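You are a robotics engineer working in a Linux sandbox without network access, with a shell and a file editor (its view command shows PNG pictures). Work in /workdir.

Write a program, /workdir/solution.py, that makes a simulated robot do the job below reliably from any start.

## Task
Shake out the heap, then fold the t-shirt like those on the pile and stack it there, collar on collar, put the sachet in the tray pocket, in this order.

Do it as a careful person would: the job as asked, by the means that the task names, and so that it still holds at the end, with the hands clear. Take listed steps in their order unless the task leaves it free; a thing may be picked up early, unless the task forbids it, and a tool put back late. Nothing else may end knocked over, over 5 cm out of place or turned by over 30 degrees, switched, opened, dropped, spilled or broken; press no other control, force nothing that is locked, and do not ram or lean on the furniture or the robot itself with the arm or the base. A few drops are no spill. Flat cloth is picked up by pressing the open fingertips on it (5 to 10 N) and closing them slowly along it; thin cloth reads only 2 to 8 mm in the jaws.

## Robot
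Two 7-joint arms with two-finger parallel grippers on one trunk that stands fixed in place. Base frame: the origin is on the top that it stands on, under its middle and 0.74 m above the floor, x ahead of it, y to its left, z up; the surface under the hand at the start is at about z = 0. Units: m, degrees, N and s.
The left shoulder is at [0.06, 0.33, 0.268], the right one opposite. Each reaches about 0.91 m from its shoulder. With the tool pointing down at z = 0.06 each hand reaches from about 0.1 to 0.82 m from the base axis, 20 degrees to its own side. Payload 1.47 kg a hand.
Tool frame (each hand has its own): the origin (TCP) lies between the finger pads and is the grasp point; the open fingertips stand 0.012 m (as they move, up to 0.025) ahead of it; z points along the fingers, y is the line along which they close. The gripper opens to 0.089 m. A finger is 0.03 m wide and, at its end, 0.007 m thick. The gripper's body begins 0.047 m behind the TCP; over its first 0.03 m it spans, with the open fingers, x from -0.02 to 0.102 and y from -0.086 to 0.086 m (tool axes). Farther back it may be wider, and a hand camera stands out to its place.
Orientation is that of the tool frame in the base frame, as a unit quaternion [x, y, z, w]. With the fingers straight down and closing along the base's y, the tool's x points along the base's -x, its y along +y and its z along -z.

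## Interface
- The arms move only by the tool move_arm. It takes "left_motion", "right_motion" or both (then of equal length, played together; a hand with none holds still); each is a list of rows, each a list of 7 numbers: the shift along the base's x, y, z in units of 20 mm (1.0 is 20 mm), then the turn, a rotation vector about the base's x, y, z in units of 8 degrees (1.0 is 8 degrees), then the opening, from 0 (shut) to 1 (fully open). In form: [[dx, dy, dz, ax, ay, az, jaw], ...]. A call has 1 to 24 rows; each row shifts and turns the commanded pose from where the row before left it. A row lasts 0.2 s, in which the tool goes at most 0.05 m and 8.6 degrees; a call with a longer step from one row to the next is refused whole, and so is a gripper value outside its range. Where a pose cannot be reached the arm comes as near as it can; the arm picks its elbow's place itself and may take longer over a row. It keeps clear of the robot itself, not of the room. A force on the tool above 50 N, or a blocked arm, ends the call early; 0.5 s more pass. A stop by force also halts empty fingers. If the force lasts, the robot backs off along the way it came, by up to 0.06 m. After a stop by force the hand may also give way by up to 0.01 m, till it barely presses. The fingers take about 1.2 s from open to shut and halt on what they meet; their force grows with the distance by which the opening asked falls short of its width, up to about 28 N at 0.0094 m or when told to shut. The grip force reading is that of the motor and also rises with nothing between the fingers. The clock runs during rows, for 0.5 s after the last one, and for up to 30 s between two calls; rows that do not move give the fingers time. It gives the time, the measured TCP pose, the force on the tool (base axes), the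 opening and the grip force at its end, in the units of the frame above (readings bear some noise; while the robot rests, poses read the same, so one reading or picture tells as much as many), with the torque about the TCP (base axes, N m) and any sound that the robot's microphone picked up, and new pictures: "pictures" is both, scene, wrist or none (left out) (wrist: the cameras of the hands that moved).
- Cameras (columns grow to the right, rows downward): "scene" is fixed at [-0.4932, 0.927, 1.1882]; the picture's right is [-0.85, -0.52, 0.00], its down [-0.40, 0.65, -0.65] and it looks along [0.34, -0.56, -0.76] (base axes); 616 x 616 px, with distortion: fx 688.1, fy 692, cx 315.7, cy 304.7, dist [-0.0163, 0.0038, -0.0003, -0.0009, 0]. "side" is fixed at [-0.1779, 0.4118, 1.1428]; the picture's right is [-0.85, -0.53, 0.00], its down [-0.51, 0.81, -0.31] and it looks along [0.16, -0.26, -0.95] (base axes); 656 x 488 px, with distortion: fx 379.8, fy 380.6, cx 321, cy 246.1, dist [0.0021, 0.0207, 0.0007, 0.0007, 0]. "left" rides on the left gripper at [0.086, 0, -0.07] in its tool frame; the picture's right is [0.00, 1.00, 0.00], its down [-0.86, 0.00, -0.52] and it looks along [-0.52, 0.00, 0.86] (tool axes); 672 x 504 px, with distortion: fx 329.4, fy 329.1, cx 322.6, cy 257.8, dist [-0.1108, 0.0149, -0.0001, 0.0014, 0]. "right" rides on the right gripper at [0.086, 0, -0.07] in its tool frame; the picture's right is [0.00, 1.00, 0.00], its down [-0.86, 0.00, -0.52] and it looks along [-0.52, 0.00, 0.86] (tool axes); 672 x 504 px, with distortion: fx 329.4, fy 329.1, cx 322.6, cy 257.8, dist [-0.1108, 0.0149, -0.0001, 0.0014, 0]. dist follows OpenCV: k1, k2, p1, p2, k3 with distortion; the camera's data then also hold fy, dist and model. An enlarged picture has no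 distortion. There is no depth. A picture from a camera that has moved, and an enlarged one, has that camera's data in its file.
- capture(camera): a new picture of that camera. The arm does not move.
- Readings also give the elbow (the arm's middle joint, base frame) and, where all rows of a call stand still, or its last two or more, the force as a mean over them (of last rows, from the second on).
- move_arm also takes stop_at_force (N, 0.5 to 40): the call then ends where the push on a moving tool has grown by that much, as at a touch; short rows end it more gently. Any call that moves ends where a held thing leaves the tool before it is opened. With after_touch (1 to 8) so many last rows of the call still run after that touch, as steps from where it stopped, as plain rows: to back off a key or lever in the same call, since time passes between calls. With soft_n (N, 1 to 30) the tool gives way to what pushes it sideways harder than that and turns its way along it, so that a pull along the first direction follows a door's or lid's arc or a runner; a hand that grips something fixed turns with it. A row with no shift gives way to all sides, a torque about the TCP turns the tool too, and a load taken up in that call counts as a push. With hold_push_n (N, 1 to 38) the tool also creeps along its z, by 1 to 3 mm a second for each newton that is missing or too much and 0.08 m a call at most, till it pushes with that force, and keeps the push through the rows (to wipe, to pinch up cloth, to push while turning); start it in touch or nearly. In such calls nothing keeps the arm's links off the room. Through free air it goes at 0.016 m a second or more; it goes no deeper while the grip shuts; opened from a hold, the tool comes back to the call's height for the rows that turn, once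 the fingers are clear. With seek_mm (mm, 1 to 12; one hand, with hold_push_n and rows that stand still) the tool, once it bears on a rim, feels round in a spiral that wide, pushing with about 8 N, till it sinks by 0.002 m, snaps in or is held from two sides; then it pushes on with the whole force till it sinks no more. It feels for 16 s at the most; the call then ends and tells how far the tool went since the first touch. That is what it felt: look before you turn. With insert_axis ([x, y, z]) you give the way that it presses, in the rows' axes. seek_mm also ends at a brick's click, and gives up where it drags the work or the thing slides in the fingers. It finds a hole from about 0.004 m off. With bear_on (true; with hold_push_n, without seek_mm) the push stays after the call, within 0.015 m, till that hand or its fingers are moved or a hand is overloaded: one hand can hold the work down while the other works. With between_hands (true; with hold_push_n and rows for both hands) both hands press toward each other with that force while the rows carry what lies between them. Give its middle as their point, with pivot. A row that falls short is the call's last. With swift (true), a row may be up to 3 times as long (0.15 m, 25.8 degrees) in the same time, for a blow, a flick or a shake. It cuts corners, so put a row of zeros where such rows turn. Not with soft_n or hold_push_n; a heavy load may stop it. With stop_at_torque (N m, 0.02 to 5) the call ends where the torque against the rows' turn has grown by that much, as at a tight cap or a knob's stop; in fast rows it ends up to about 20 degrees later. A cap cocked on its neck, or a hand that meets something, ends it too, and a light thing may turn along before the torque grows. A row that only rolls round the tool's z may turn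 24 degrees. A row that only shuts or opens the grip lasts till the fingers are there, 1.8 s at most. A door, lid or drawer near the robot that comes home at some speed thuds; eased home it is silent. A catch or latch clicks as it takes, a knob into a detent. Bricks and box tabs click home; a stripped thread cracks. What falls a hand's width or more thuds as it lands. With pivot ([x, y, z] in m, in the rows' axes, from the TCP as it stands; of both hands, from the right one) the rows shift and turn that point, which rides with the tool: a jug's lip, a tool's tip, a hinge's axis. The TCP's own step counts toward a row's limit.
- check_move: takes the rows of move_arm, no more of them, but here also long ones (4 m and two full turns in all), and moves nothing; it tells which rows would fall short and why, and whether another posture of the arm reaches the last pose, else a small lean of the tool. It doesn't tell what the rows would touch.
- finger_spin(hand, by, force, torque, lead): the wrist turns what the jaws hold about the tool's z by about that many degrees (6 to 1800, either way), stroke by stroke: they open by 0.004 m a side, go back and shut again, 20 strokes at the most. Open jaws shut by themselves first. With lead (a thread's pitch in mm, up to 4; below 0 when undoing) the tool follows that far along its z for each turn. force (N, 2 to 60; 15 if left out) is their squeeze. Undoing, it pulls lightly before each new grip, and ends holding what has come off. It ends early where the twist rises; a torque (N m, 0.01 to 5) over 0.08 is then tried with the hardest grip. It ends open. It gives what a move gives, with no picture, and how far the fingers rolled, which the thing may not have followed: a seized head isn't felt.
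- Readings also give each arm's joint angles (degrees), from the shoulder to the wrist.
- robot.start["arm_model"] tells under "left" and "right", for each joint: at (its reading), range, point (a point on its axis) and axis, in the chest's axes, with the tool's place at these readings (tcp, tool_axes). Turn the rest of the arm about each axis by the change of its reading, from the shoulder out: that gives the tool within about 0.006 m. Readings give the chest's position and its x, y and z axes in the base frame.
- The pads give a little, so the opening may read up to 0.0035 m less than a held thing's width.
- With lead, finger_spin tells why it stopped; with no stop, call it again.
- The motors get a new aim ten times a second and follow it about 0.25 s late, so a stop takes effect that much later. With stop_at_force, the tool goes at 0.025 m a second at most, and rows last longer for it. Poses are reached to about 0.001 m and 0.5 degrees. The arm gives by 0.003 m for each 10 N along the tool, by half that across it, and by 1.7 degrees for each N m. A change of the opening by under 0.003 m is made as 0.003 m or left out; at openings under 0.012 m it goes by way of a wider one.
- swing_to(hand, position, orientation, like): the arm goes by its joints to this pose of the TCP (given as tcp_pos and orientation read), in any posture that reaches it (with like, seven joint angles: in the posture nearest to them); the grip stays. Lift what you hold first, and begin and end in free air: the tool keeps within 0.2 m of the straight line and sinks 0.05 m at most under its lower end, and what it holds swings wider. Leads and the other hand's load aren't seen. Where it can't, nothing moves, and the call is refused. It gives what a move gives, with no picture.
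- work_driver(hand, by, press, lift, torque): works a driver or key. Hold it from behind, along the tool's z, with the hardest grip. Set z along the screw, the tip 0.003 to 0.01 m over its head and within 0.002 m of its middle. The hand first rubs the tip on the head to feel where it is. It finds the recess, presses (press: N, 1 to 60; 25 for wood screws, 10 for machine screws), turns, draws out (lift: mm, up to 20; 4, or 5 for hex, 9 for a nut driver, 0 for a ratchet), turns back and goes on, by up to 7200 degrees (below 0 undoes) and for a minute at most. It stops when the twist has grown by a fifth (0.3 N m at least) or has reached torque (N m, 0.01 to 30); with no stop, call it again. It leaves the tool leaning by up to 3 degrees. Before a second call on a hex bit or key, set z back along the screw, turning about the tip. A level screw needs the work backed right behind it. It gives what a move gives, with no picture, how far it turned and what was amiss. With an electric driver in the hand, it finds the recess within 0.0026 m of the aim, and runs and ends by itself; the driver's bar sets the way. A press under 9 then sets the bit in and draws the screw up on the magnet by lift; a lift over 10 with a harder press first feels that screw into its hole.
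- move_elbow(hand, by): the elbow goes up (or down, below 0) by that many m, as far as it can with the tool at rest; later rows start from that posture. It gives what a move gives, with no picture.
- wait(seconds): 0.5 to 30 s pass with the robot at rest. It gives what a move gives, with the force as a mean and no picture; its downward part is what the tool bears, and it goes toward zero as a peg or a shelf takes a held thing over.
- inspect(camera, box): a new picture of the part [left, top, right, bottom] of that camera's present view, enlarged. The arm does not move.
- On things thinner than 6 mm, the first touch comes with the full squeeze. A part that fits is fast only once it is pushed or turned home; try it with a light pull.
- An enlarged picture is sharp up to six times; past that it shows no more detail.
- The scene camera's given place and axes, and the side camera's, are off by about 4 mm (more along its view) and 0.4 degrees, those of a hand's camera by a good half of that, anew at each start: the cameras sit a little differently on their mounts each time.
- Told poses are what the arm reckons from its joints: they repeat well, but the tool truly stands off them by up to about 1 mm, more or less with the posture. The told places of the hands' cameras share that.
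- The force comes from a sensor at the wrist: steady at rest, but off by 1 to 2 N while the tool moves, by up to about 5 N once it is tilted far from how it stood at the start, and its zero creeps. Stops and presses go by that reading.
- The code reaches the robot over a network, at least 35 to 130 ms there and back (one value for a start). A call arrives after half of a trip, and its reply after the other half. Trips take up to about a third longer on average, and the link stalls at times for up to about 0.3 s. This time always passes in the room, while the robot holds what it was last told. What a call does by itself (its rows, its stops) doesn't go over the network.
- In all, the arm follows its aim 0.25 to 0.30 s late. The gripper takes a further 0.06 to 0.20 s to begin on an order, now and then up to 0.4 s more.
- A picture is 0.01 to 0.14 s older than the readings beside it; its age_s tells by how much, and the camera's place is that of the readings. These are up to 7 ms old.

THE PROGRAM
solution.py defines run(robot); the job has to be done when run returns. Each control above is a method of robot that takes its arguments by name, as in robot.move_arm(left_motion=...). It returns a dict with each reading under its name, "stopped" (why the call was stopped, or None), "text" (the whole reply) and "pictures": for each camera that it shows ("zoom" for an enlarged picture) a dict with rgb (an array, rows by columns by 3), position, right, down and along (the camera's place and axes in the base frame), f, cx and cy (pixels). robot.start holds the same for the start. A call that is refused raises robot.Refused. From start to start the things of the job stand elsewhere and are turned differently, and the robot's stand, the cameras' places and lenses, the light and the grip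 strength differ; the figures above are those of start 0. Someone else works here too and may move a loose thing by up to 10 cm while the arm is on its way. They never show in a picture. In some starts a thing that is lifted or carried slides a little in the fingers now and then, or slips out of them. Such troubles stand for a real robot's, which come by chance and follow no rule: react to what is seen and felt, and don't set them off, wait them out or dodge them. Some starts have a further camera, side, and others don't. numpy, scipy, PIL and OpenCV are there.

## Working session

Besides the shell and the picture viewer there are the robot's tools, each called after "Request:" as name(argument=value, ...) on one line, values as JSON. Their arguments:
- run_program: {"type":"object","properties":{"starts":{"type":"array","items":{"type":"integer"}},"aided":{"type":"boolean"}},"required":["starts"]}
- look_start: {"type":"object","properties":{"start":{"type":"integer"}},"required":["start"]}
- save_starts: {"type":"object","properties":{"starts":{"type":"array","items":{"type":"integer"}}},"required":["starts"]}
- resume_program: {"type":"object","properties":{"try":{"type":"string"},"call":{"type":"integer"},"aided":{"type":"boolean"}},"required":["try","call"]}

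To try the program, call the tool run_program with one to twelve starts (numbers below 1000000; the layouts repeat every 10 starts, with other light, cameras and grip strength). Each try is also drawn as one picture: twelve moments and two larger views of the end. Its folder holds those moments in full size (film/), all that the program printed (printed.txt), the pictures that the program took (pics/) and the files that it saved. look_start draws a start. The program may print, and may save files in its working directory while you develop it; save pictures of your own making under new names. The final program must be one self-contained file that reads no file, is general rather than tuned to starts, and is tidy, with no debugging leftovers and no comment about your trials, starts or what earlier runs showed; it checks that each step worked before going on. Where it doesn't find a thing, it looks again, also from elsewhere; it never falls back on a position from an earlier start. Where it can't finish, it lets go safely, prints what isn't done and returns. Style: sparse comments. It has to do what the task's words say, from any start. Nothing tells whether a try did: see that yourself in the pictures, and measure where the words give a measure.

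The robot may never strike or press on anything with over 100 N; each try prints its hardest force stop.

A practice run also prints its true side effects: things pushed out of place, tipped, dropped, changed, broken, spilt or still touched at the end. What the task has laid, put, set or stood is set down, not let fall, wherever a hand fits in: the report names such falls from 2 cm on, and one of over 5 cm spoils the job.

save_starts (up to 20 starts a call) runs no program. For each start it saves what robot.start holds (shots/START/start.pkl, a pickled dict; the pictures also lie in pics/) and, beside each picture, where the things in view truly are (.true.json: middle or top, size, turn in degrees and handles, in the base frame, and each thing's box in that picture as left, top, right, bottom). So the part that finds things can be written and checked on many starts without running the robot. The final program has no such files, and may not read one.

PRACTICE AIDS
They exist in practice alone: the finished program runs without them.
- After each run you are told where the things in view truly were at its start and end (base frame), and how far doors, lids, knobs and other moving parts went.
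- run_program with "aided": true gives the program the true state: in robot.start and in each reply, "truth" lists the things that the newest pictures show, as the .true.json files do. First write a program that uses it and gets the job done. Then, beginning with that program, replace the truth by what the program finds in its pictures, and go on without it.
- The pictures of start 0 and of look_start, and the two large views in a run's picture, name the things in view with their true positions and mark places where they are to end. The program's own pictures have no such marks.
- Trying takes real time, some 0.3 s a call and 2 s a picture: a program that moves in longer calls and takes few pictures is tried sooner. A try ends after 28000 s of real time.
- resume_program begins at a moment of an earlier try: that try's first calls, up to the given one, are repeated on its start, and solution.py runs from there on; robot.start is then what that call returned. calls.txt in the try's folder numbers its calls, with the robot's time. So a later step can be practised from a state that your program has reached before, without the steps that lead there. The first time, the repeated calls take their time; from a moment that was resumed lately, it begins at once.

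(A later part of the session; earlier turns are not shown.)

View /workdir/view/a.jpg

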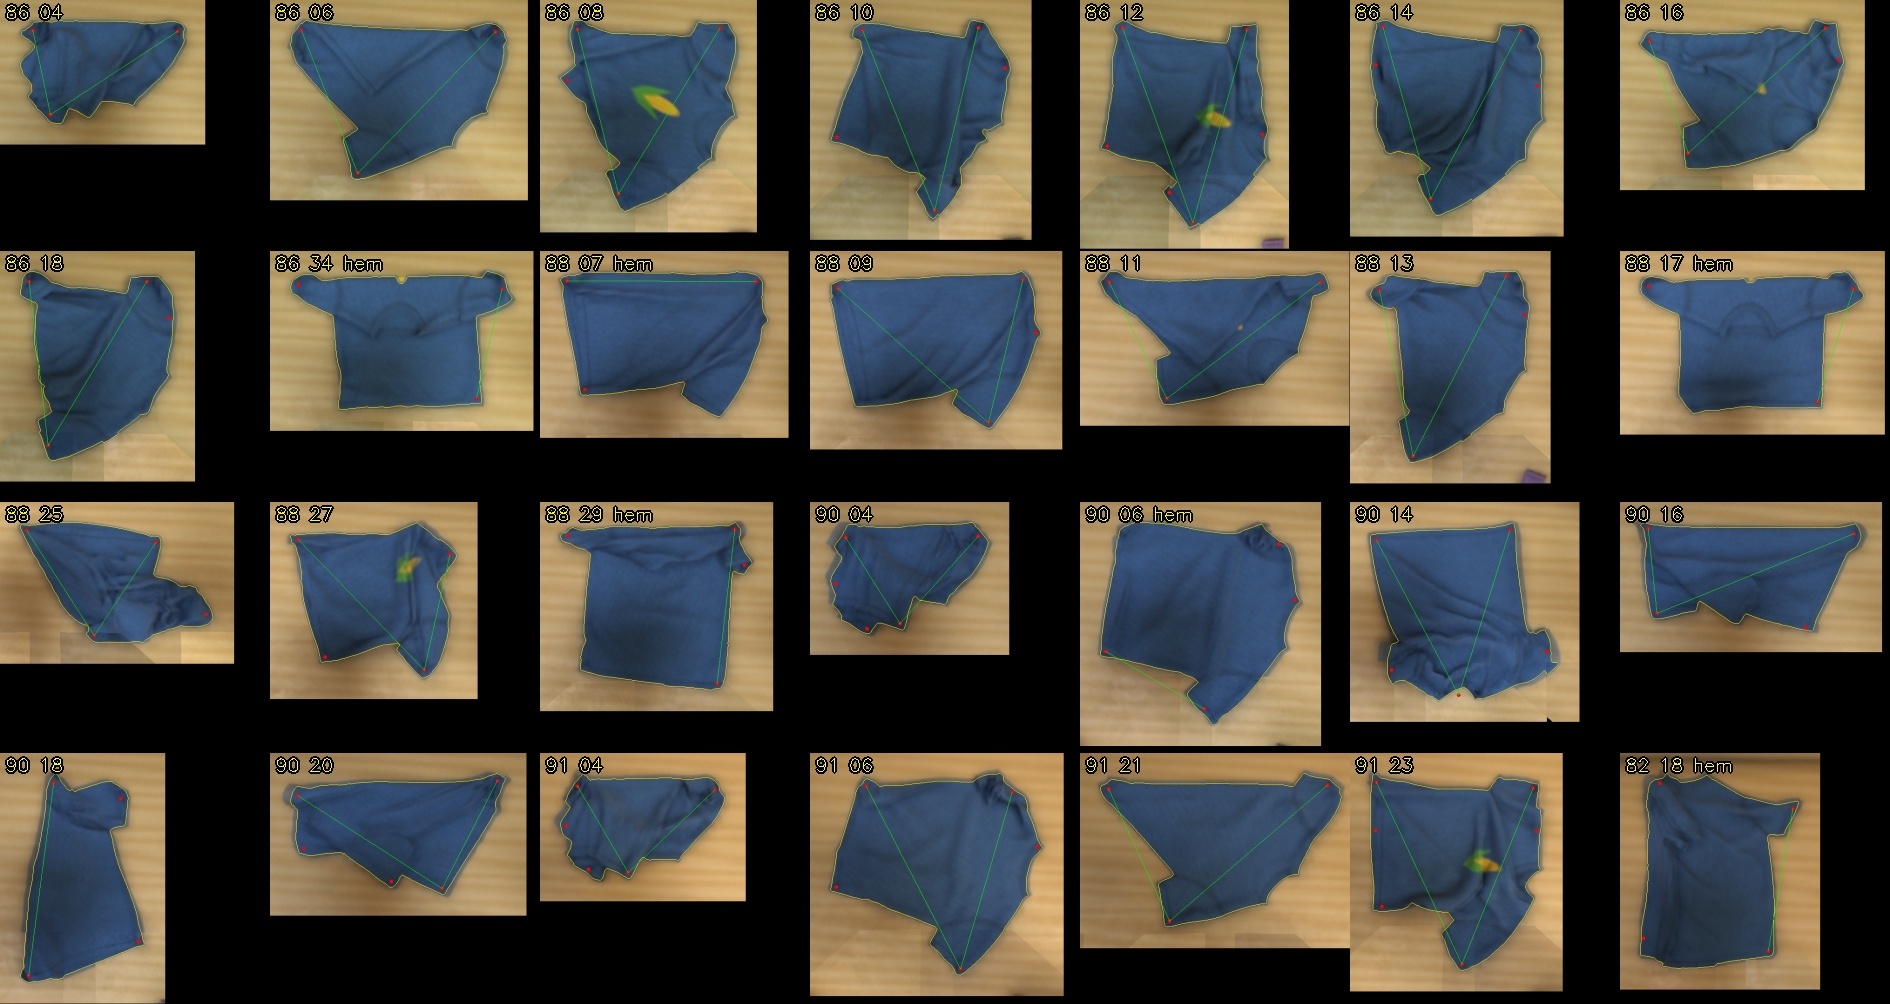

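```bash
cd /workdir; ls; ls dev; wc -l dev/parts/*; cat dev/parts/a_vision.py
```

```text
dev
pics
runs
shots
solution.py
start0
view
base.py
build.py
clr.py
dm.py
ed.py
ends.py
exp.py
fake.py
fits.pkl
geo.py
hemfit.py
hemfit2.py
inj.py
kin.py
mk.sh
mkset.py
mont.py
nosachet.py
or.py
parts
parts_v1
parts_v2
parts_v3
parts_v4
parts_v5
queue.lock
queue.txt
replay.py
seq.py
set020.pkl
sh.py
smoke.py
sq.py
t1.py
t2.py
t3.py
tow.py
tp.py
truth0.json
truth1.json
truth2.json
truth3.json
truth4.json
truth5.json
truth6.json
truth7.json
truth8.json
truth9.json
x1.py
x2.py
x3.py
x4.py
x5.py
x6.py
zoomc.py
  344 dev/parts/a_vision.py
  288 dev/parts/b_arms.py
  549 dev/parts/c_job.py
   45 dev/parts/dbg.py
 1226 total
"""Shake out a t-shirt, fold it like those on the pile, stack it there, and put the sachet in the tray pocket."""
from contextlib import suppress
from itertools import permutations
from types import SimpleNamespace

import cv2
import numpy as np
from scipy import ndimage
from scipy.spatial.transform import Rotation as Rot

SIDE = {'left': 1, 'right': -1}
OTHER = {'left': 'right', 'right': 'left'}
OUTSIDE = {'left': 270, 'right': 90}
OPEN = 0.089
BODY, SLEEVE = 0.87, 1.36  # half the width of a spread t-shirt, in widths of a folded one


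class Failed(Exception):
    """A step did not work."""


class Slipped(Failed):
    """A move was cut short because something left the fingers."""


def unit(degrees):
    return np.array([np.cos(np.radians(degrees)), np.sin(np.radians(degrees))])


def heading(vector):
    return float(np.degrees(np.arctan2(vector[1], vector[0])))


def wrap(degrees, about=0.0, period=360.0):
    return about + (degrees - about + period / 2) % period - period / 2


class Frame:
    """Axes on the table: a runs along the heading, b to its left."""

    def __init__(self, origin, turn=0.0):
        self.origin, self.turn = np.array(origin, float), turn
        self.axes = np.array([unit(turn), unit(turn + 90)])

    def __call__(self, a, b=0.0):
        return self.origin + np.stack(np.broadcast_arrays(a, b), -1) @ self.axes

    def local(self, xy):
        return (np.asarray(xy) - self.origin) @ self.axes.T


# ---------------------------------------------------------------- pictures

def project(pic, points):
    d = points - np.array(pic['position'])
    depth = np.maximum(d @ pic['along'], 1e-3)
    x, y = d @ pic['right'] / depth, d @ pic['down'] / depth
    k1, k2, p1, p2, k3 = pic.get('dist', [0] * 5)
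    r2 = np.minimum(x * x + y * y, 3)
    gain = 1 + k1 * r2 + k2 * r2 ** 2 + k3 * r2 ** 3
    u = x * gain + 2 * p1 * x * y + p2 * (r2 + 2 * x * x)
    v = y * gain + 2 * p2 * x * y + p1 * (r2 + 2 * y * y)
    return pic['f'] * u + pic['cx'], pic.get('fy', pic['f']) * v + pic['cy']


def unhidden(pic, u, v):
    """Which pixels of a hand's camera lie in the picture and clear of the fingers."""
    rows, columns = pic['rgb'].shape[:2]
    x, y = abs(u - pic['cx']) / pic['f'], (v - pic['cy']) / pic['f']
    inside = (u > 1) & (u < columns - 2) & (v > 1) & (v < rows - 2)
    if pic.get('holding'):
        return inside & (y < -0.03)
    return inside & (y < 0.62) & ~((y > 0.14) & (x > 0.31) & (x < 0.4 + 1.05 * y))


def blue(r, g, b):
    return (g + b - 2 * r) / (g + b + 2 * r + 20)


def motif(r, g, b):
    return np.maximum(0.8 * g - np.maximum(r, b), np.minimum(0.24 * r - b, g - 0.5 * r)) / (g + 20)


def cloth(r, g, b):
    dark = np.minimum(blue(r, g, b) + 0.07, 0.6 - r / np.percentile(r, 70))
    plain = np.minimum(np.maximum(blue(r, g, b) - 0.08, dark), 0.02 - purple(r, g, b))
    return np.maximum(plain, motif(r, g, b))


def purple(r, g, b):
    return np.minimum((r + b - 2 * g) / (r + b + 2 * g + 20) - 0.045, np.minimum(b - 0.78 * g, r - g) / (g + 20))


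def pale(r, g, b):
    return (b - r) / (b + r + 20)


def bright(r, g, b):
    return np.log(r + g + b + 20)


class Plan:
    """Pictures laid onto a level plane at height z, on a grid in the given frame."""

    def __init__(self, pics, frame, a, b, z, step=0.001):
        self.frame, self.step = frame, step
        self.a, self.b = np.arange(*a, step), np.arange(*b, step)
        self.xy = frame(self.a[:, None], self.b[None, :])
        points = np.dstack([self.xy, np.full(self.xy.shape[:2], z)])
        self.views = []
        for pic in pics:
            u, v = project(pic, points)
            image = cv2.GaussianBlur(np.asarray(pic['rgb'], np.float32), (0, 0), 0.7)
            rgb = cv2.remap(image, u.astype(np.float32), v.astype(np.float32), cv2.INTER_LINEAR)
            self.views.append((np.moveaxis(rgb, -1, 0), unhidden(pic, u, v)))
        self.seen = np.any([seen for _, seen in self.views], axis=0)

    def layers(self, colour):
        return [np.where(seen, colour(*rgb), np.nan) for rgb, seen in self.views]

    def score(self, colour):
        """The least over the views, so that what stands above the plane is not smeared."""
        return np.fmin.reduce(self.layers(colour))

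    def area(self, mask):
        return mask.sum() * self.step ** 2

    def blob(self, mask, core, least):
        """The patch of the mask that holds most of the core, without holes."""
        labels, count = ndimage.label(ndimage.binary_opening(mask, iterations=2))
        sizes = ndimage.sum(core, labels, range(1, count + 1)) * self.step ** 2
        if count == 0 or sizes.max() < least:
            return None
        patch = ndimage.binary_closing(labels == 1 + sizes.argmax(), iterations=3)
        return ndimage.binary_fill_holes(patch)

    def garment(self, where=True):
        mask = (self.score(cloth) > 0) & where
        mask = ndimage.binary_closing(mask, iterations=3)
        return self.blob(mask, self.score(blue) > 0.15, 0.006)

    def at(self, mask, xy):
        index = (self.frame.local(xy) - [self.a[0], self.b[0]]) / self.step
        return ndimage.map_coordinates(mask.astype(np.float32), np.moveaxis(index, -1, 0), order=1)

    def opened(self, mask, radius):
        core = ndimage.distance_transform_edt(mask) * self.step > radius
        return ndimage.distance_transform_edt(~core) * self.step <= radius if core.any() else core


def limits(points, axis, step=0.004):
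    """Per slice along the axis: its place, and the least and greatest of the other coordinate."""
    slices = np.floor(points[:, axis] / step).astype(int)
    index = np.unique(slices)
    other = points[:, 1 - axis]
    low, high = (np.array(f(other, slices - index[0] + 1, index - index[0] + 1)) for f in (ndimage.minimum, ndimage.maximum))
    return (index + 0.5) * step, low, high


def square_up(points, turn, first, last):
    """The frame on the middle line of a shape whose sides run along the turn, judged between two shares of its length."""
    frame = Frame(points.mean(0), turn)
    for _ in range(3):
        a, low, high = limits(frame.local(points), 0)
        use = slice(int(first * len(a)), int(last * len(a)))
        slope, offset = np.polyfit(a[use], (low + high)[use] / 2, 1)
        frame = Frame(frame(0, offset), frame.turn + np.degrees(np.arctan(slope)))
    return frame


def collar(local, sign):
    """The middle between the two points of a collar that lies at that end (1 or -1) of the axis."""
    halves = [local[(0.015 < side * local[:, 1]) & (side * local[:, 1] < 0.075)] for side in (1, -1)]
    return np.mean([half[sign * half[:, 0] > (sign * half[:, 0]).max() - 0.003].mean(0) for half in halves], axis=0)


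def box_turn(points, near):
    turn = cv2.minAreaRect((points * 1000).astype(np.float32))[2]
    return wrap(turn, near, 90)


def level(pics, frame, half, heights):
    """The height at which two views of a patch agree best."""
    def match(z):
        plan = Plan(pics, frame, (-half[0], half[0]), (-half[1], half[1]), z, 0.002)
        first, second = (np.array([bright(*rgb), blue(*rgb) * 3]) for rgb, _ in plan.views)
        first, second = (x - ndimage.gaussian_filter(x, (0, 4, 4)) for x in (first, second))
        both = plan.views[0][1] & plan.views[1][1]
        return (first * second)[:, both].sum() / np.sqrt((first[:, both] ** 2).sum() * (second[:, both] ** 2).sum() + 1e-9)
    return float(max(heights, key=match))


def find_wall(pics):
    plan = Plan(pics, Frame((0, 0)), (0.55, 0.8), (-0.2, 0.3), 0, 0.002)
    profile = np.median(np.nan_to_num(plan.score(bright)), axis=1)
    dip = np.minimum(profile[:-16], profile[16:]) - profile[8:-8]
    return plan.a[8 + dip.argmax()] if dip.max() > 0.12 else np.inf


def find_folded(pics, near, z, turn):
    """Middle, axis and size of the folded garment near a place; the axis is the one nearest to the turn."""
    plan = Plan(pics, Frame(near), (-0.26, 0.26), (-0.26, 0.26), z)
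    mask = plan.garment()
    if mask is None:
        return None
    points = plan.xy[mask]
    frame = square_up(points, box_turn(points, turn), 0.15, 0.75)
    local = frame.local(points)
    a, low, high = limits(local, 0)
    b, back, front = limits(local, 1)
    sides = slice(int(0.15 * len(a)), int(0.75 * len(a)))
    width = np.median((high - low)[sides])
    rear, tips = np.median(back[abs(b) < 0.35 * width]), front.max()
    printed = frame.local(plan.xy[mask & (plan.score(motif) > 0)])
    return SimpleNamespace(
        frame=Frame(frame((rear + tips) / 2), frame.turn), width=width, length=tips - rear, z=z,
        fill=plan.area(mask) / (width * (tips - rear)),
        out=max(high.max() - width / 2, -low.min() - width / 2, rear - back.min()),
        motif=printed.mean(0) - [(rear + tips) / 2, 0] if len(printed) > 300 else None, plan=plan, mask=mask)


def tops(top, pile):
    """Whether the pile has grown by a shirt that keeps to its edges and lies the same way round."""
    edges = abs(pile.frame.local(top.frame.origin)) + abs(np.array([top.length - pile.length, top.width - pile.width])) / 2
    alike = pile.motif is None or (top.motif is not None and np.linalg.norm(top.frame(*top.motif) - pile.frame(*pile.motif)) < 0.035)
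    return top.z > pile.z + 0.006 and edges.max() < 0.022 and top.out < 0.02 and alike


def find_tabs(plan, mask):
    """The ends of a crumpled garment, each as a place to grip and its outward direction; blunt ones have no size."""
    body = plan.opened(mask, min(0.055, 0.85 * plan.step * ndimage.distance_transform_edt(mask).max()))
    reach = ndimage.distance_transform_edt(~body) * plan.step
    labels, count = ndimage.label(mask & (reach > 0.004))

    def tab(part, size):
        middle = plan.xy[part].mean(0)
        out = heading(middle - plan.xy[mask & (np.linalg.norm(plan.xy - middle, axis=2) < 0.08)].mean(0))
        frame = Frame(middle, out)
        return SimpleNamespace(at=frame(np.percentile(frame.local(plan.xy[part])[:, 0], 90) - 0.0095), out=out, size=size)

    parts = [labels == k for k in range(1, count + 1)]
    tips = [part & (reach > reach[part].max() - 0.03) for part in parts if plan.area(part) > 0.00025]
    tabs = [tab(tip, plan.area(tip)) for tip in tips]
    for direction in (45, -45, 90, -90, 180):
        along = plan.xy @ unit(direction)
        blunt = tab(mask & (along > along[mask].max() - 0.008), 0)
        if all(np.linalg.norm(blunt.at - other.at) > 0.07 for other in tabs):
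            tabs.append(blunt)
    return tabs


def hem_weights(turn, size, step, half):
    """What cloth counts for, cell by cell round the middle of a hem: well along its rim, badly outside a t-shirt's shape."""
    cells = np.arange(-half, half + 1) * step
    a, b = np.moveaxis(Frame((0, 0), turn).local(np.dstack(np.meshgrid(cells, cells, indexing='ij'))), -1, 0) / size
    depth = np.minimum(-a, BODY - abs(b))
    within = (a < 0.03) & (abs(b) - 0.03 < np.interp(-a, [1.33, 1.34, 1.83, 2.47], [BODY, 1.08, SLEEVE, 0.28], right=-1))
    rim = (depth > 0) & (depth < 0.22) & (a > -1)
    weights = within + 0.9 * rim * (size / step) ** 2 / rim.sum()
    weights[(depth < -0.02) & (depth > -0.17) & (a > -1)] = -1.5
    return (weights * (step / size) ** 2 / 0.9).astype(np.float32)


def find_hem(plan, mask, size):
    """The hem of a shirt that folds to this width: its frame (a points out of the cloth), corners and side up."""
    step, half = 5 * plan.step, 92
    coarse = np.pad(ndimage.uniform_filter(mask.astype(np.float32), 5)[2::5, 2::5], half)
    points, printed = plan.xy[mask], plan.xy[mask & (plan.score(motif) > 0)]
    face_up, area, fits = len(printed) * plan.step ** 2 > 0.0003, plan.area(mask) / size ** 2, []
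    for turn in range(-180, 180, 4):
        # The far edge is the one that was held, and a shirt held by its hem comes down in full.
        if area > (3.6 if abs(turn) < 35 else 2.2):
            scores = cv2.matchTemplate(coarse, hem_weights(turn, size, step, half), cv2.TM_CCORR)
            frame = Frame(plan.xy[2::5, 2::5][np.unravel_index(scores.argmax(), scores.shape)], turn)
            if not face_up or abs(frame.local(printed.mean(0))[1]) < 0.4 * size:
                fits.append((scores.max() - area / 0.9, frame))
    score, frame = max(fits, key=lambda fit: fit[0], default=(0, None))
    if score < 0.68:
        return None
    local = frame.local(points)
    local = local[local[:, 0] > -0.4 * size]
    corners = {sign: local[(local @ [1, sign]).argmax()] for sign in (1, -1)}
    return SimpleNamespace(frame=frame, corners=corners, face_up=face_up, score=score)


def find_sachet(pic, z):
    """Middle, long axis and size of the sachet's top, taken to be at height z."""
    centre = np.array(pic['position']) + np.array(pic['along']) * (z - pic['position'][2]) / pic['along'][2]
    reach = 0.9 * (pic['position'][2] - z)
    plan = Plan([pic], Frame(centre[:2]), (-reach, reach), (-reach, reach), z)
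    score = plan.score(purple)
    mask = plan.blob(score > 0, score > 0.035, 0.0006)
    if mask is None:
        return None
    points = plan.xy[mask]
    frame = Frame(points.mean(0), box_turn(points, 0))
    low, high = np.percentile(frame.local(points), [1, 99], axis=0)
    size = high - low
    whole = plan.seen[ndimage.binary_dilation(mask, iterations=4)].all()
    return SimpleNamespace(at=frame(*(low + high) / 2), turn=frame.turn + 90 * (size[1] > size[0]), z=z,
                           length=size.max(), width=size.min(), whole=whole, plan=plan, mask=mask)


def find_pocket(pic, pile, z):
    """The walled pocket behind the pile, with its frame on the outside of the rear wall; b runs along it."""
    frame = pile.frame
    for _ in range(2):
        plan = Plan([pic], frame, (-pile.length / 2 - 0.16, -pile.length / 2 + 0.03), (-0.2, 0.2), z)
        score = plan.score(pale)
        wood, tray = np.nanpercentile(score[score < 0], [15, 90])
        score = np.where(plan.score(cloth) > 0, np.nan, score)
        mask = plan.blob(score > (wood + tray) / 2, score > tray - 0.02, 0.001)
        if mask is None:
            return None
        local = frame.local(plan.xy[mask])
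        b, back, front = limits(local, 1)
        middle = slice(len(b) // 6, -len(b) // 6)
        slope, rear = np.polyfit(b[middle], back[middle], 1)
        a, low, high = limits(local, 0)
        walls = (a > rear + 0.01) & (a < rear + 0.06)
        if not walls.any():
            return None
        side, length = np.median((low + high)[walls]) / 2, np.median((high - low)[walls])
        frame = Frame(frame(0, side), frame.turn - np.degrees(np.arctan(slope)))
    return SimpleNamespace(frame=Frame(frame(rear), frame.turn), length=length, plan=plan, mask=mask,
                           depth=np.median((front - back)[middle]))


def outline(plan, mask, frame):
    """The edges of a laid garment in a frame: side(a, sign) and end(b, sign), with its extent."""
    local = frame.local(plan.xy[mask])
    a, right, left = limits(local, 0)
    b, back, front = limits(local, 1)
    return SimpleNamespace(
        frame=frame, points=local, plan=plan, mask=mask, hem=np.median(front[abs(b) < 0.07]), neck=back[abs(b) < 0.08].min(),
        side=lambda at, sign: sign * np.interp(at, a, left if sign > 0 else right),
        end=lambda at, sign: np.interp(at, b, front if sign > 0 else back))


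def sleeve_end(shirt, sign):
    """Where along the shirt the end of a sleeve lies, and how far out it reaches."""
    upper = shirt.points[shirt.points[:, 0] < shirt.hem - 0.2] * [1, sign]
    tip = np.percentile(upper[:, 1], 99.9)
    return upper[upper[:, 1] > tip - 0.025, 0].mean(), tip
```

```bash
cd /workdir; cat dev/parts/b_arms.py; cat dev/parts/dbg.py; cat dev/inj.py; cat dev/build.py
```

```text
# ---------------------------------------------------------------- arms

def tool(yaw, pitch=0.0, roll=0.0):
    """Fingers down, closing across the yaw, camera behind it; pitch and roll tip the fingers along and across the yaw."""
    return Rot.from_euler('ZYX', [yaw, -pitch, roll], degrees=True) * Rot.from_quat([0, 1, 0, 0])


class Chain:
    """Kinematics of one arm, used to choose its posture."""

    def __init__(self, start, hand):
        model, chest = start['arm_model'][hand], np.array(start['chest position'])
        self.rest, self.range, self.side = np.array(model['at']), np.array(model['range']), SIDE[hand]
        self.points, self.tcp = np.array(model['point']) + chest, np.array(model['tcp']) + chest
        self.axes = np.array(model['axis']) / np.linalg.norm(model['axis'], axis=1)[:, None]
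        self.tool = Rot.from_matrix(np.array(model['tool_axes']).T).as_matrix()

    def forward(self, joints):
        turn, shift, points, axes = np.eye(3), np.zeros(3), [], []
        steps = Rot.from_rotvec(self.axes * np.radians(joints - self.rest)[:, None]).as_matrix()
        for point, axis, step in zip(self.points, self.axes, steps):
            points.append(turn @ point + shift)
            axes.append(turn @ axis)
            shift, turn = shift + turn @ (point - step @ point), turn @ step
        return turn @ self.tcp + shift, turn @ self.tool, np.array(points), np.array(axes)

    def balls(self, joints):
        """The arm and its open gripper as balls: their middles and radii."""
        tcp, turn, points, _ = self.forward(joints)
        spine = np.vstack([points[[0, 2, 3, 5, 6]], tcp - 0.09 * turn[:, 2]])
        arm = np.linspace(spine[:-1], spine[1:], 8).reshape(-1, 3)
        hand = tcp + np.array([[0.08, 0, -0.08], [0, 0.06, -0.07], [0, -0.06, -0.07], [0, 0.035, -0.01], [0, -0.035, -0.01]]) @ turn.T
        return np.vstack([arm, hand]), np.r_[[0.05] * len(arm), [0.03] * len(hand)]

    def solve(self, position, orientation, swivel=0.0):
        """Elbow-up joint angles for a pose, and by how much they miss it."""
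        goal, found = orientation.as_matrix(), []
        bearing = -self.side * heading(position - 0.2 * goal[:, 2] - self.points[0])
        for roll in (0, -120, 120):
            joints = np.array([bearing, -10, 0, 110, 0, 70, roll])
            for _ in range(60):
                tcp, turn, points, axes = self.forward(joints)
                error = np.r_[position - tcp, 0.3 * Rot.from_matrix(goal @ turn.T).as_rotvec(),
                              0.01 * np.radians(swivel - joints[2])]
                jacobian = np.vstack([np.cross(axes, tcp - points).T, 0.3 * axes.T, 0.01 * np.eye(7)[2]])
                step = np.degrees(np.linalg.solve(jacobian.T @ jacobian + 1e-5 * np.eye(7), jacobian.T @ error))
                step *= min(1, 20 / (abs(step).max() + 1e-9))
                joints = np.clip(joints + step, self.range[:, 0] + 2, self.range[:, 1] - 2)
                if abs(step).max() < 0.02:
                    break
            found.append((joints, np.linalg.norm(error[:6])))
        return min(found, key=lambda f: f[1] + 2e-6 * abs(f[0][[4, 6]]).sum())


class Arms:
    def __init__(self, robot):
        self.robot, self.now, self.wall = robot, robot.start, np.inf
        start = robot.start
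        if 'arm_model' not in start: start = pickle.load(open('/workdir/shots/4/start.pkl', 'rb'))  #dbg
        self.chains = {hand: Chain(start, hand) for hand in SIDE}
        self.jaw = {hand: self.width(hand) for hand in SIDE}

    def call(self, name, **arguments):
        t0 = time.time()  #dbg
        if COUNT[0] > BUDGET[0]: raise SystemExit('call budget')  #dbg
        try:
            reply = getattr(self.robot, name)(**arguments)
        except self.robot.Refused as refusal:
            log('refused', name, arguments.get('hand'), arguments.get('position'), str(refusal)[:150])  #dbg
            if 'may have moved' in str(refusal):
                self.now = self.robot.wait(seconds=0.5)
            raise Failed(str(refusal)) from None
        trace(name, arguments, reply, time.time() - t0)  #dbg
        if 'left_tcp_pos' in reply:
            self.now = reply
        return reply

    def position(self, hand):
        return np.array(self.now[hand + '_tcp_pos'])

    def orientation(self, hand):
        return Rot.from_quat(self.now[hand + '_orientation'])

    def width(self, hand):
        return self.now[hand + '_gripper_width']

    def joints(self, hand):
        return np.array(self.now[hand + '_joint angles'])

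    def gap(self, joints):
        """The room between the arms at these joint angles."""
        (left, r), (right, s) = (self.chains[hand].balls(joints[hand]) for hand in SIDE)
        return (np.linalg.norm(left[:, None] - right, axis=2) - r[:, None] - s).min()

    def polar(self, hand, at, yaw=None):
        """Bearing and distance of a place from the arm's base, and the wrist's twist for a yaw there (0 to 360)."""
        if yaw is None:
            yaw = heading(-self.orientation(hand).apply([1, 0, 0]))
        offset = at[:2] - self.chains[hand].points[0, :2]
        return np.array([heading(offset), np.linalg.norm(offset), (yaw - heading(offset)) % 360])

    def holds(self, hand):
        return self.jaw[hand] < 0.001 < self.width(hand)

    def grips_hard(self, hand):
        return self.now[hand + '_grip_force'] > 8

    def check_hold(self, hands):
        for hand in hands:
            if not self.holds(hand):
                raise Failed(f'the {hand} hand holds nothing')

    def off_wall(self, position, orientation, jaw):
        """The position, drawn back as far as the gripper needs to clear the wall."""
        half = 0.066 + 0.24 * jaw
        body = [[x, side * y, z] for x, y, z in ((0.106, 0.025, -0.08), (0.02, half, -0.06), (-0.02, half, -0.06), (-0.06, 0, -0.15))
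                for side in (1, -1)]
        return np.array([min(position[0], self.wall - 0.004 - orientation.apply(body)[:, 0].max()), *position[1:]])

    @staticmethod
    def motion(rows):
        rows = np.array(rows) / [0.02, 0.02, 0.02, 8, 8, 8, OPEN]
        rows[:, 6] = rows[:, 6].clip(0, 1)
        return rows.tolist()

    def play(self, rows, **options):
        """Rows of (shift in m, turn in degrees, opening in m) for each hand; tells whether an asked-for touch ended them."""
        for first in range(0, len(next(iter(rows.values()))), 24):
            motions = {hand + '_motion': self.motion(r[first:first + 24]) for hand, r in rows.items()}
            stopped = self.call('move_arm', **motions, pictures='none', **options)['stopped']
            self.jaw.update({hand: motions[hand + '_motion'][-1][6] * OPEN for hand in rows})
            if stopped and 'as was asked' in stopped:
                return True
            if stopped:
                raise (Slipped if 'left the tool' in stopped else Failed)(stopped)
        return False

    def plan(self, paths, speed, turn):
        """Rows through each hand's way points (position, orientation, opening); what is None or left out stays."""
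        here = {hand: (self.position(hand), self.orientation(hand), self.jaw[hand]) for hand in paths}
        rows = {hand: [] for hand in paths}
        for points in zip(*paths.values()):
            there, steps = {}, {}
            for hand, point in zip(paths, points):
                position, orientation, jaw = (old if new is None else new for old, new in zip(here[hand], (*point, None, None)))
                position = self.off_wall(position, orientation, max(jaw, here[hand][2]))
                there[hand] = position, orientation, jaw
                steps[hand] = np.r_[position - here[hand][0], (orientation * here[hand][1].inv()).as_rotvec(degrees=True)]
            seconds = max(max(np.linalg.norm(s[:3]) / speed, np.linalg.norm(s[3:]) / turn) for s in steps.values())
            count = max(1, int(np.ceil(seconds / 0.2)))
            for hand in paths:
                rows[hand] += [[*steps[hand] / count, jaw] for jaw in np.linspace(here[hand][2], there[hand][2], count + 1)[1:]]
            here = there
        return rows, {hand: here[hand][0] for hand in paths}

    def go(self, paths, speed=0.24, **options):
        rows, ends = self.plan(paths, speed, 42)
        touched = self.play(rows, **options)
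        if not touched and any(np.linalg.norm(self.position(hand) - ends[hand]) > 0.015 for hand in paths):
            raise Failed('a hand fell short of its place')
        return touched

    def can_go(self, hand, path):
        rows = self.motion(self.plan({hand: path}, 2.0, 600)[0][hand])
        return 'every row is in reach' in self.call('check_move', **{hand + '_motion': rows})['text']

    def reaches(self, hand, position, orientation):
        return self.chains[hand].solve(np.array(position), orientation)[1] < 0.002

    def stands(self, hand, position, orientation):
        return np.linalg.norm(position - self.position(hand)) + 0.1 * (orientation * self.orientation(hand).inv()).magnitude() < 0.006

    def posture(self, hand, position, orientation, swivel=0.0):
        return self.chains[hand].solve(np.array(position), orientation, swivel)[0]

    def swing(self, hand, position, orientation, swivel=0.0):
        def to(at):
            return self.call('swing_to', hand=hand, position=[float(x) for x in at], orientation=orientation.as_quat().tolist(),
                             like=self.posture(hand, at, orientation, swivel).tolist())['stopped']

        if self.stands(hand, position, orientation):
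            return
        try:
            stopped = to(position)
        except Failed:
            stopped = to((self.position(hand) + position) / 2) or to(position)
        if stopped:
            raise Failed(stopped)

    @staticmethod
    def aside(hand):
        return [0.33, 0.3 * SIDE[hand] + 0.05, 0.27], tool(OUTSIDE[hand])

    def park(self, hand):
        self.swing(hand, *self.aside(hand))

    def room(self, hand, pose):
        """By how much a swing keeps farther from the other arm than a safe gap, or than the gap it starts with."""
        here = {each: self.joints(each) for each in SIDE}
        gaps = [self.gap({**here, hand: joints}) for joints in np.linspace(here[hand], self.posture(hand, *pose), 12)]
        return min(gaps) - min(0.055, gaps[0] - 0.005)

    def place(self, poses):
        """Swings the hands to their poses; where the other arm is in the first one's way, it makes room."""
        rooms = {hand: self.room(hand, pose) for hand, pose in poses.items()}
        first = next((hand for hand in poses if rooms[hand] > 0), max(poses, key=rooms.get))
        if rooms[first] < min(-0.008, self.room(OTHER[first], self.aside(OTHER[first]))):
            log('park for', first, rooms)  #dbg
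            self.park(OTHER[first])
        try:
            self.swing(first, *poses[first])
        except Failed:
            self.park(OTHER[first])
            self.swing(first, *poses[first])
        if OTHER[first] in poses:
            if self.room(OTHER[first], poses[OTHER[first]]) < -0.045: log('tight', self.room(OTHER[first], poses[OTHER[first]]))  #dbg
            self.swing(OTHER[first], *poses[OTHER[first]])

    @staticmethod
    def viewpoint(target, distance, yaw=180, tilt=0):
        """The pose in which the hand's camera looks at the target, tipped from straight down toward the yaw."""
        orientation = tool(yaw, tilt - 31.2)
        return np.array(target) - orientation.apply(np.array([-0.518, 0, 0.855]) * distance + [0.086, 0, -0.07]), orientation

    def picture(self, hand):
        return dict(self.call('capture', camera=hand)['pictures'][hand], holding=self.jaw[hand] < OPEN - 0.005)

    def look(self, hand, *view):
        self.place({hand: self.viewpoint(*view)})
        return self.picture(hand)

    def rise(self, hands, floor=0.0):
        """Straight up, then open and back from the wall; cloth that clings to a finger may drop off on the way."""
        for _ in range(3):
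            paths = {}
            for hand in hands:
                x, y, z = self.position(hand)
                paths[hand] = [([x, y, max(z, floor + 0.11)],), ([min(x, 0.5), y, max(z, floor + 0.16)], None, OPEN)]
            with suppress(Slipped):
                self.play(self.plan(paths, 0.24, 42)[0])
                return

    def can_pinch(self, grips):
        joints = {hand: self.posture(hand, [*at, 0.06], tool(yaw)) for hand, (at, _, yaw) in grips.items()}
        return all(0.23 < self.polar(hand, at)[1] < 0.715 for hand, (at, _, _) in grips.items()) and self.gap(joints) > -0.003

    def pinch(self, grips, opening=0.045, keep=1.0, floor=0.0, swivel=None):
        """Picks up cloth with each hand at (place, direction into the cloth, yaw).

        With keep at 1 the inner finger stays where it is and the outer one gathers the edge toward it.
        """
        turns = {hand: tool(yaw, 0, 3 * np.sin(np.radians(inward - yaw))) for hand, (_, inward, yaw) in grips.items()}
        self.place({hand: ([min(at[0], 0.54), at[1], floor + 0.15], turns[hand], (swivel or {}).get(hand, 0))
                    for hand, (at, _, _) in grips.items()})
        for deeper in (0, 0.01):
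            paths, rows = {}, {}
            for hand, (at, inward, _) in grips.items():
                at, step = at + deeper * unit(inward), unit(inward) * max(keep * (opening - 0.004) / 12, 0.0002)
                paths[hand] = [([*at, floor + 0.085], turns[hand], opening), ([*at, floor + 0.031],)]
                rows[hand] = ([[0] * 6 + [opening]] * 2 + [[*step, 0, 0, 0, 0, jaw] for jaw in np.linspace(opening, 0, 7)[1:]]
                              + [[0] * 7])
            self.go(paths)
            self.play(rows, hold_push_n=6)
            grips = {hand: grips[hand] for hand in grips if not self.holds(hand)}
            if not grips:
                return
        raise Failed('the cloth was not picked up')

    def slide(self, hand, at, yaw, stops, end_yaw):
        """Presses the open fingertips on cloth and slides it along the table through the stops; gives the way it went."""
        self.place({hand: ([min(at[0], 0.54), at[1], 0.15], tool(yaw))})
        self.go({hand: [([*at, 0.085], None, OPEN), ([*at, 0.029],)]})
        with suppress(Slipped):
            self.play({hand: [[0] * 6 + [OPEN]] * 8}, hold_push_n=6)
            path = [([*stop, self.position(hand)[2]], tool(end_yaw)) for stop in stops]
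            self.play(self.plan({hand: path}, 0.14, 25)[0], hold_push_n=6)
        way = self.position(hand)[:2] - at
        self.rise([hand])
        return way

    def release(self, slides, gap, floor=0.0):
        """Opens a little and draws the fingers out level, which smooths the gathered cloth."""
        self.go({hand: [(None, None, self.width(hand) + gap)] for hand in slides})
        with suppress(Slipped):
            self.go({hand: [(self.position(hand) + slide,)] for hand, slide in slides.items()}, speed=0.08)
        self.rise(slides, floor)
import time, pickle, warnings
warnings.simplefilter('ignore')
np.set_printoptions(precision=3, suppress=True, linewidth=200)
COUNT = [0, 0]
BUDGET = [300]
def variant():
    import fcntl
    with open('/workdir/dev/queue.lock', 'w') as lock:
        L = open('/workdir/dev/queue.txt').read().split()
        with open('/workdir/dev/queue.txt', 'w') as f: f.write(' '.join(L[1:]))
    print('variant', L[0]); log('variant', L[0]); return L[0]
def fmt(x):
    if isinstance(x, dict): return '{' + ', '.join(f'{k}: {fmt(v)}' for k, v in x.items() if k not in ('plan', 'mask', 'points', 'side', 'end')) + '}'
    if isinstance(x, (list, tuple)): return '[' + ', '.join(map(fmt, x)) + ']'
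    if isinstance(x, (float, np.floating)): return f'{x:.3f}'
    if isinstance(x, Frame): return f'F({x.origin} {x.turn:.1f})'
    return str(x)
def log(*a, name='log.txt'):
    for n in {name, 'trace.txt'}:
        with open(n, 'a') as f: print(f'@{COUNT[0]}', *map(fmt, a), file=f)
def trace(name, k, r, dt):
    COUNT[0] += 1
    msg = f"{name} t={r.get('t')} real={dt:.1f}" + (f" STOP={r['stopped'][:110]}" if r.get('stopped') else '') + (r['text'][:150] if name == 'check_move' else '')
    for h in ('left', 'right'):
        if 'left_tcp_pos' in r and (h + '_motion' in k or k.get('hand') == h):
            msg += f"\n     {h[0]} {r[h+'_tcp_pos']} w={r[h+'_gripper_width']} g={r[h+'_grip_force']} F={r[h+'_ft_force']} q={[round(q) for q in r[h+'_joint angles']]}"
    if r.get('sound'): msg += f" SOUND {r['sound']}"
    log(msg, name='trace.txt')
    if name == 'capture':
        for t in r.get('truth', []):
            if 'own_corners' in t: log('   TRUTH', {k: v for k, v in t.items() if k not in ('name', 'box')}, name='trace.txt')
def show(name, plan, mask=None, pts=(), lines=(), note=''):
    COUNT[1] += 1
    rgb = np.nanmean([np.where(s, r, np.nan) for r, s in plan.views], 0)
    im = np.ascontiguousarray(np.nan_to_num(np.moveaxis(rgb, 0, -1))[:, :, ::-1].clip(0, 255).astype(np.uint8))
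    if mask is not None: cv2.drawContours(im, cv2.findContours(mask.astype(np.uint8), cv2.RETR_EXTERNAL, cv2.CHAIN_APPROX_NONE)[0], -1, (0, 255, 255), 1)
    px = lambda p: tuple(int(round(x)) for x in ((plan.frame.local(p) - [plan.a[0], plan.b[0]]) / plan.step)[::-1])
    for p in pts: cv2.circle(im, px(p), 4, (0, 0, 255), -1)
    for p, q in lines: cv2.line(im, px(p), px(q), (0, 255, 0), 1)
    if mask is not None and mask.any():
        i, j = np.nonzero(mask); m = 45
        im = im[max(i.min() - m, 0):i.max() + m, max(j.min() - m, 0):j.max() + m]
    cv2.imwrite(f'd{COUNT[1]:02d}_{name}.jpg', im[::-1, ::-1])
    log(f'd{COUNT[1]:02d}', name, note)
import inspect
_run, _play, _tabs, _spread = run, Arms.play, find_tabs, Job.lies_spread
FAULTS = dict(hem=('spread_by_hem', 3, 1.0, 'left'), side=('fold_side', 9, 0.5, 'right'), across=('fold_across', 3, 0.5, 'right'),
              climb1=('stack', 1, 0.4, 'left'), climb2=('stack', 1, 0.72, 'left'), sachet=('lay_in', 1, 0.7, 'left'), first=('spread_by_ends', 3, 0.5, 'right'))
def run(robot):
    global find_tabs
    v = variant(); seen = [0]; BUDGET[0] = 330
    def play(self, rows, **k):
        if v in FAULTS and FAULTS[v][0] in [f.function for f in inspect.stack(0)]:
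            seen[0] += 1
            _, n, share, hand = FAULTS[v]
            if seen[0] == n:
                m = max(1, int(share * len(rows[hand])))
                _play(self, {h: r[:m] for h, r in rows.items()}, **k)
                _play(self, {hand: [[0] * 6 + [0.04]] * 3}); log('INJECTED')
                raise Slipped('injected')
        return _play(self, rows, **k)
    Arms.play = play
    if v == 'deep':
        def tabs(plan, mask):
            out = _tabs(plan, mask); seen[0] += 1
            if seen[0] == 1:
                t = max(out, key=lambda t: t.at[1] if t.size else -9); t.at = t.at - 0.015 * unit(t.out)
            return out
        find_tabs = tabs
    def spread(self, *a):
        seen[0] += v in ('relay', 'nowipe')
        if v == 'nowipe': self.may_stroke = False
        s = _spread(self, *a)
        return None if v == 'relay' and seen[0] == 1 else s
    Job.lies_spread = spread
    _run(robot)
import sys,re
P='/workdir/dev/parts/'
a,b,c,d=(open(P+f).read() for f in ('a_vision.py','b_arms.py','c_job.py','dbg.py'))
mode=sys.argv[1]
if mode=='final':
    s=''.join(l for l in (a+b+c).splitlines(True) if not l.rstrip().endswith('#dbg'))
else:
    s=a+'\n'+d+b+c
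    if len(sys.argv)>2: s+='\n\n'+open(sys.argv[2]).read()
compile(s,'s','exec')
open('/workdir/solution.py','w').write(s); print(len(s.splitlines()),'lines')
```

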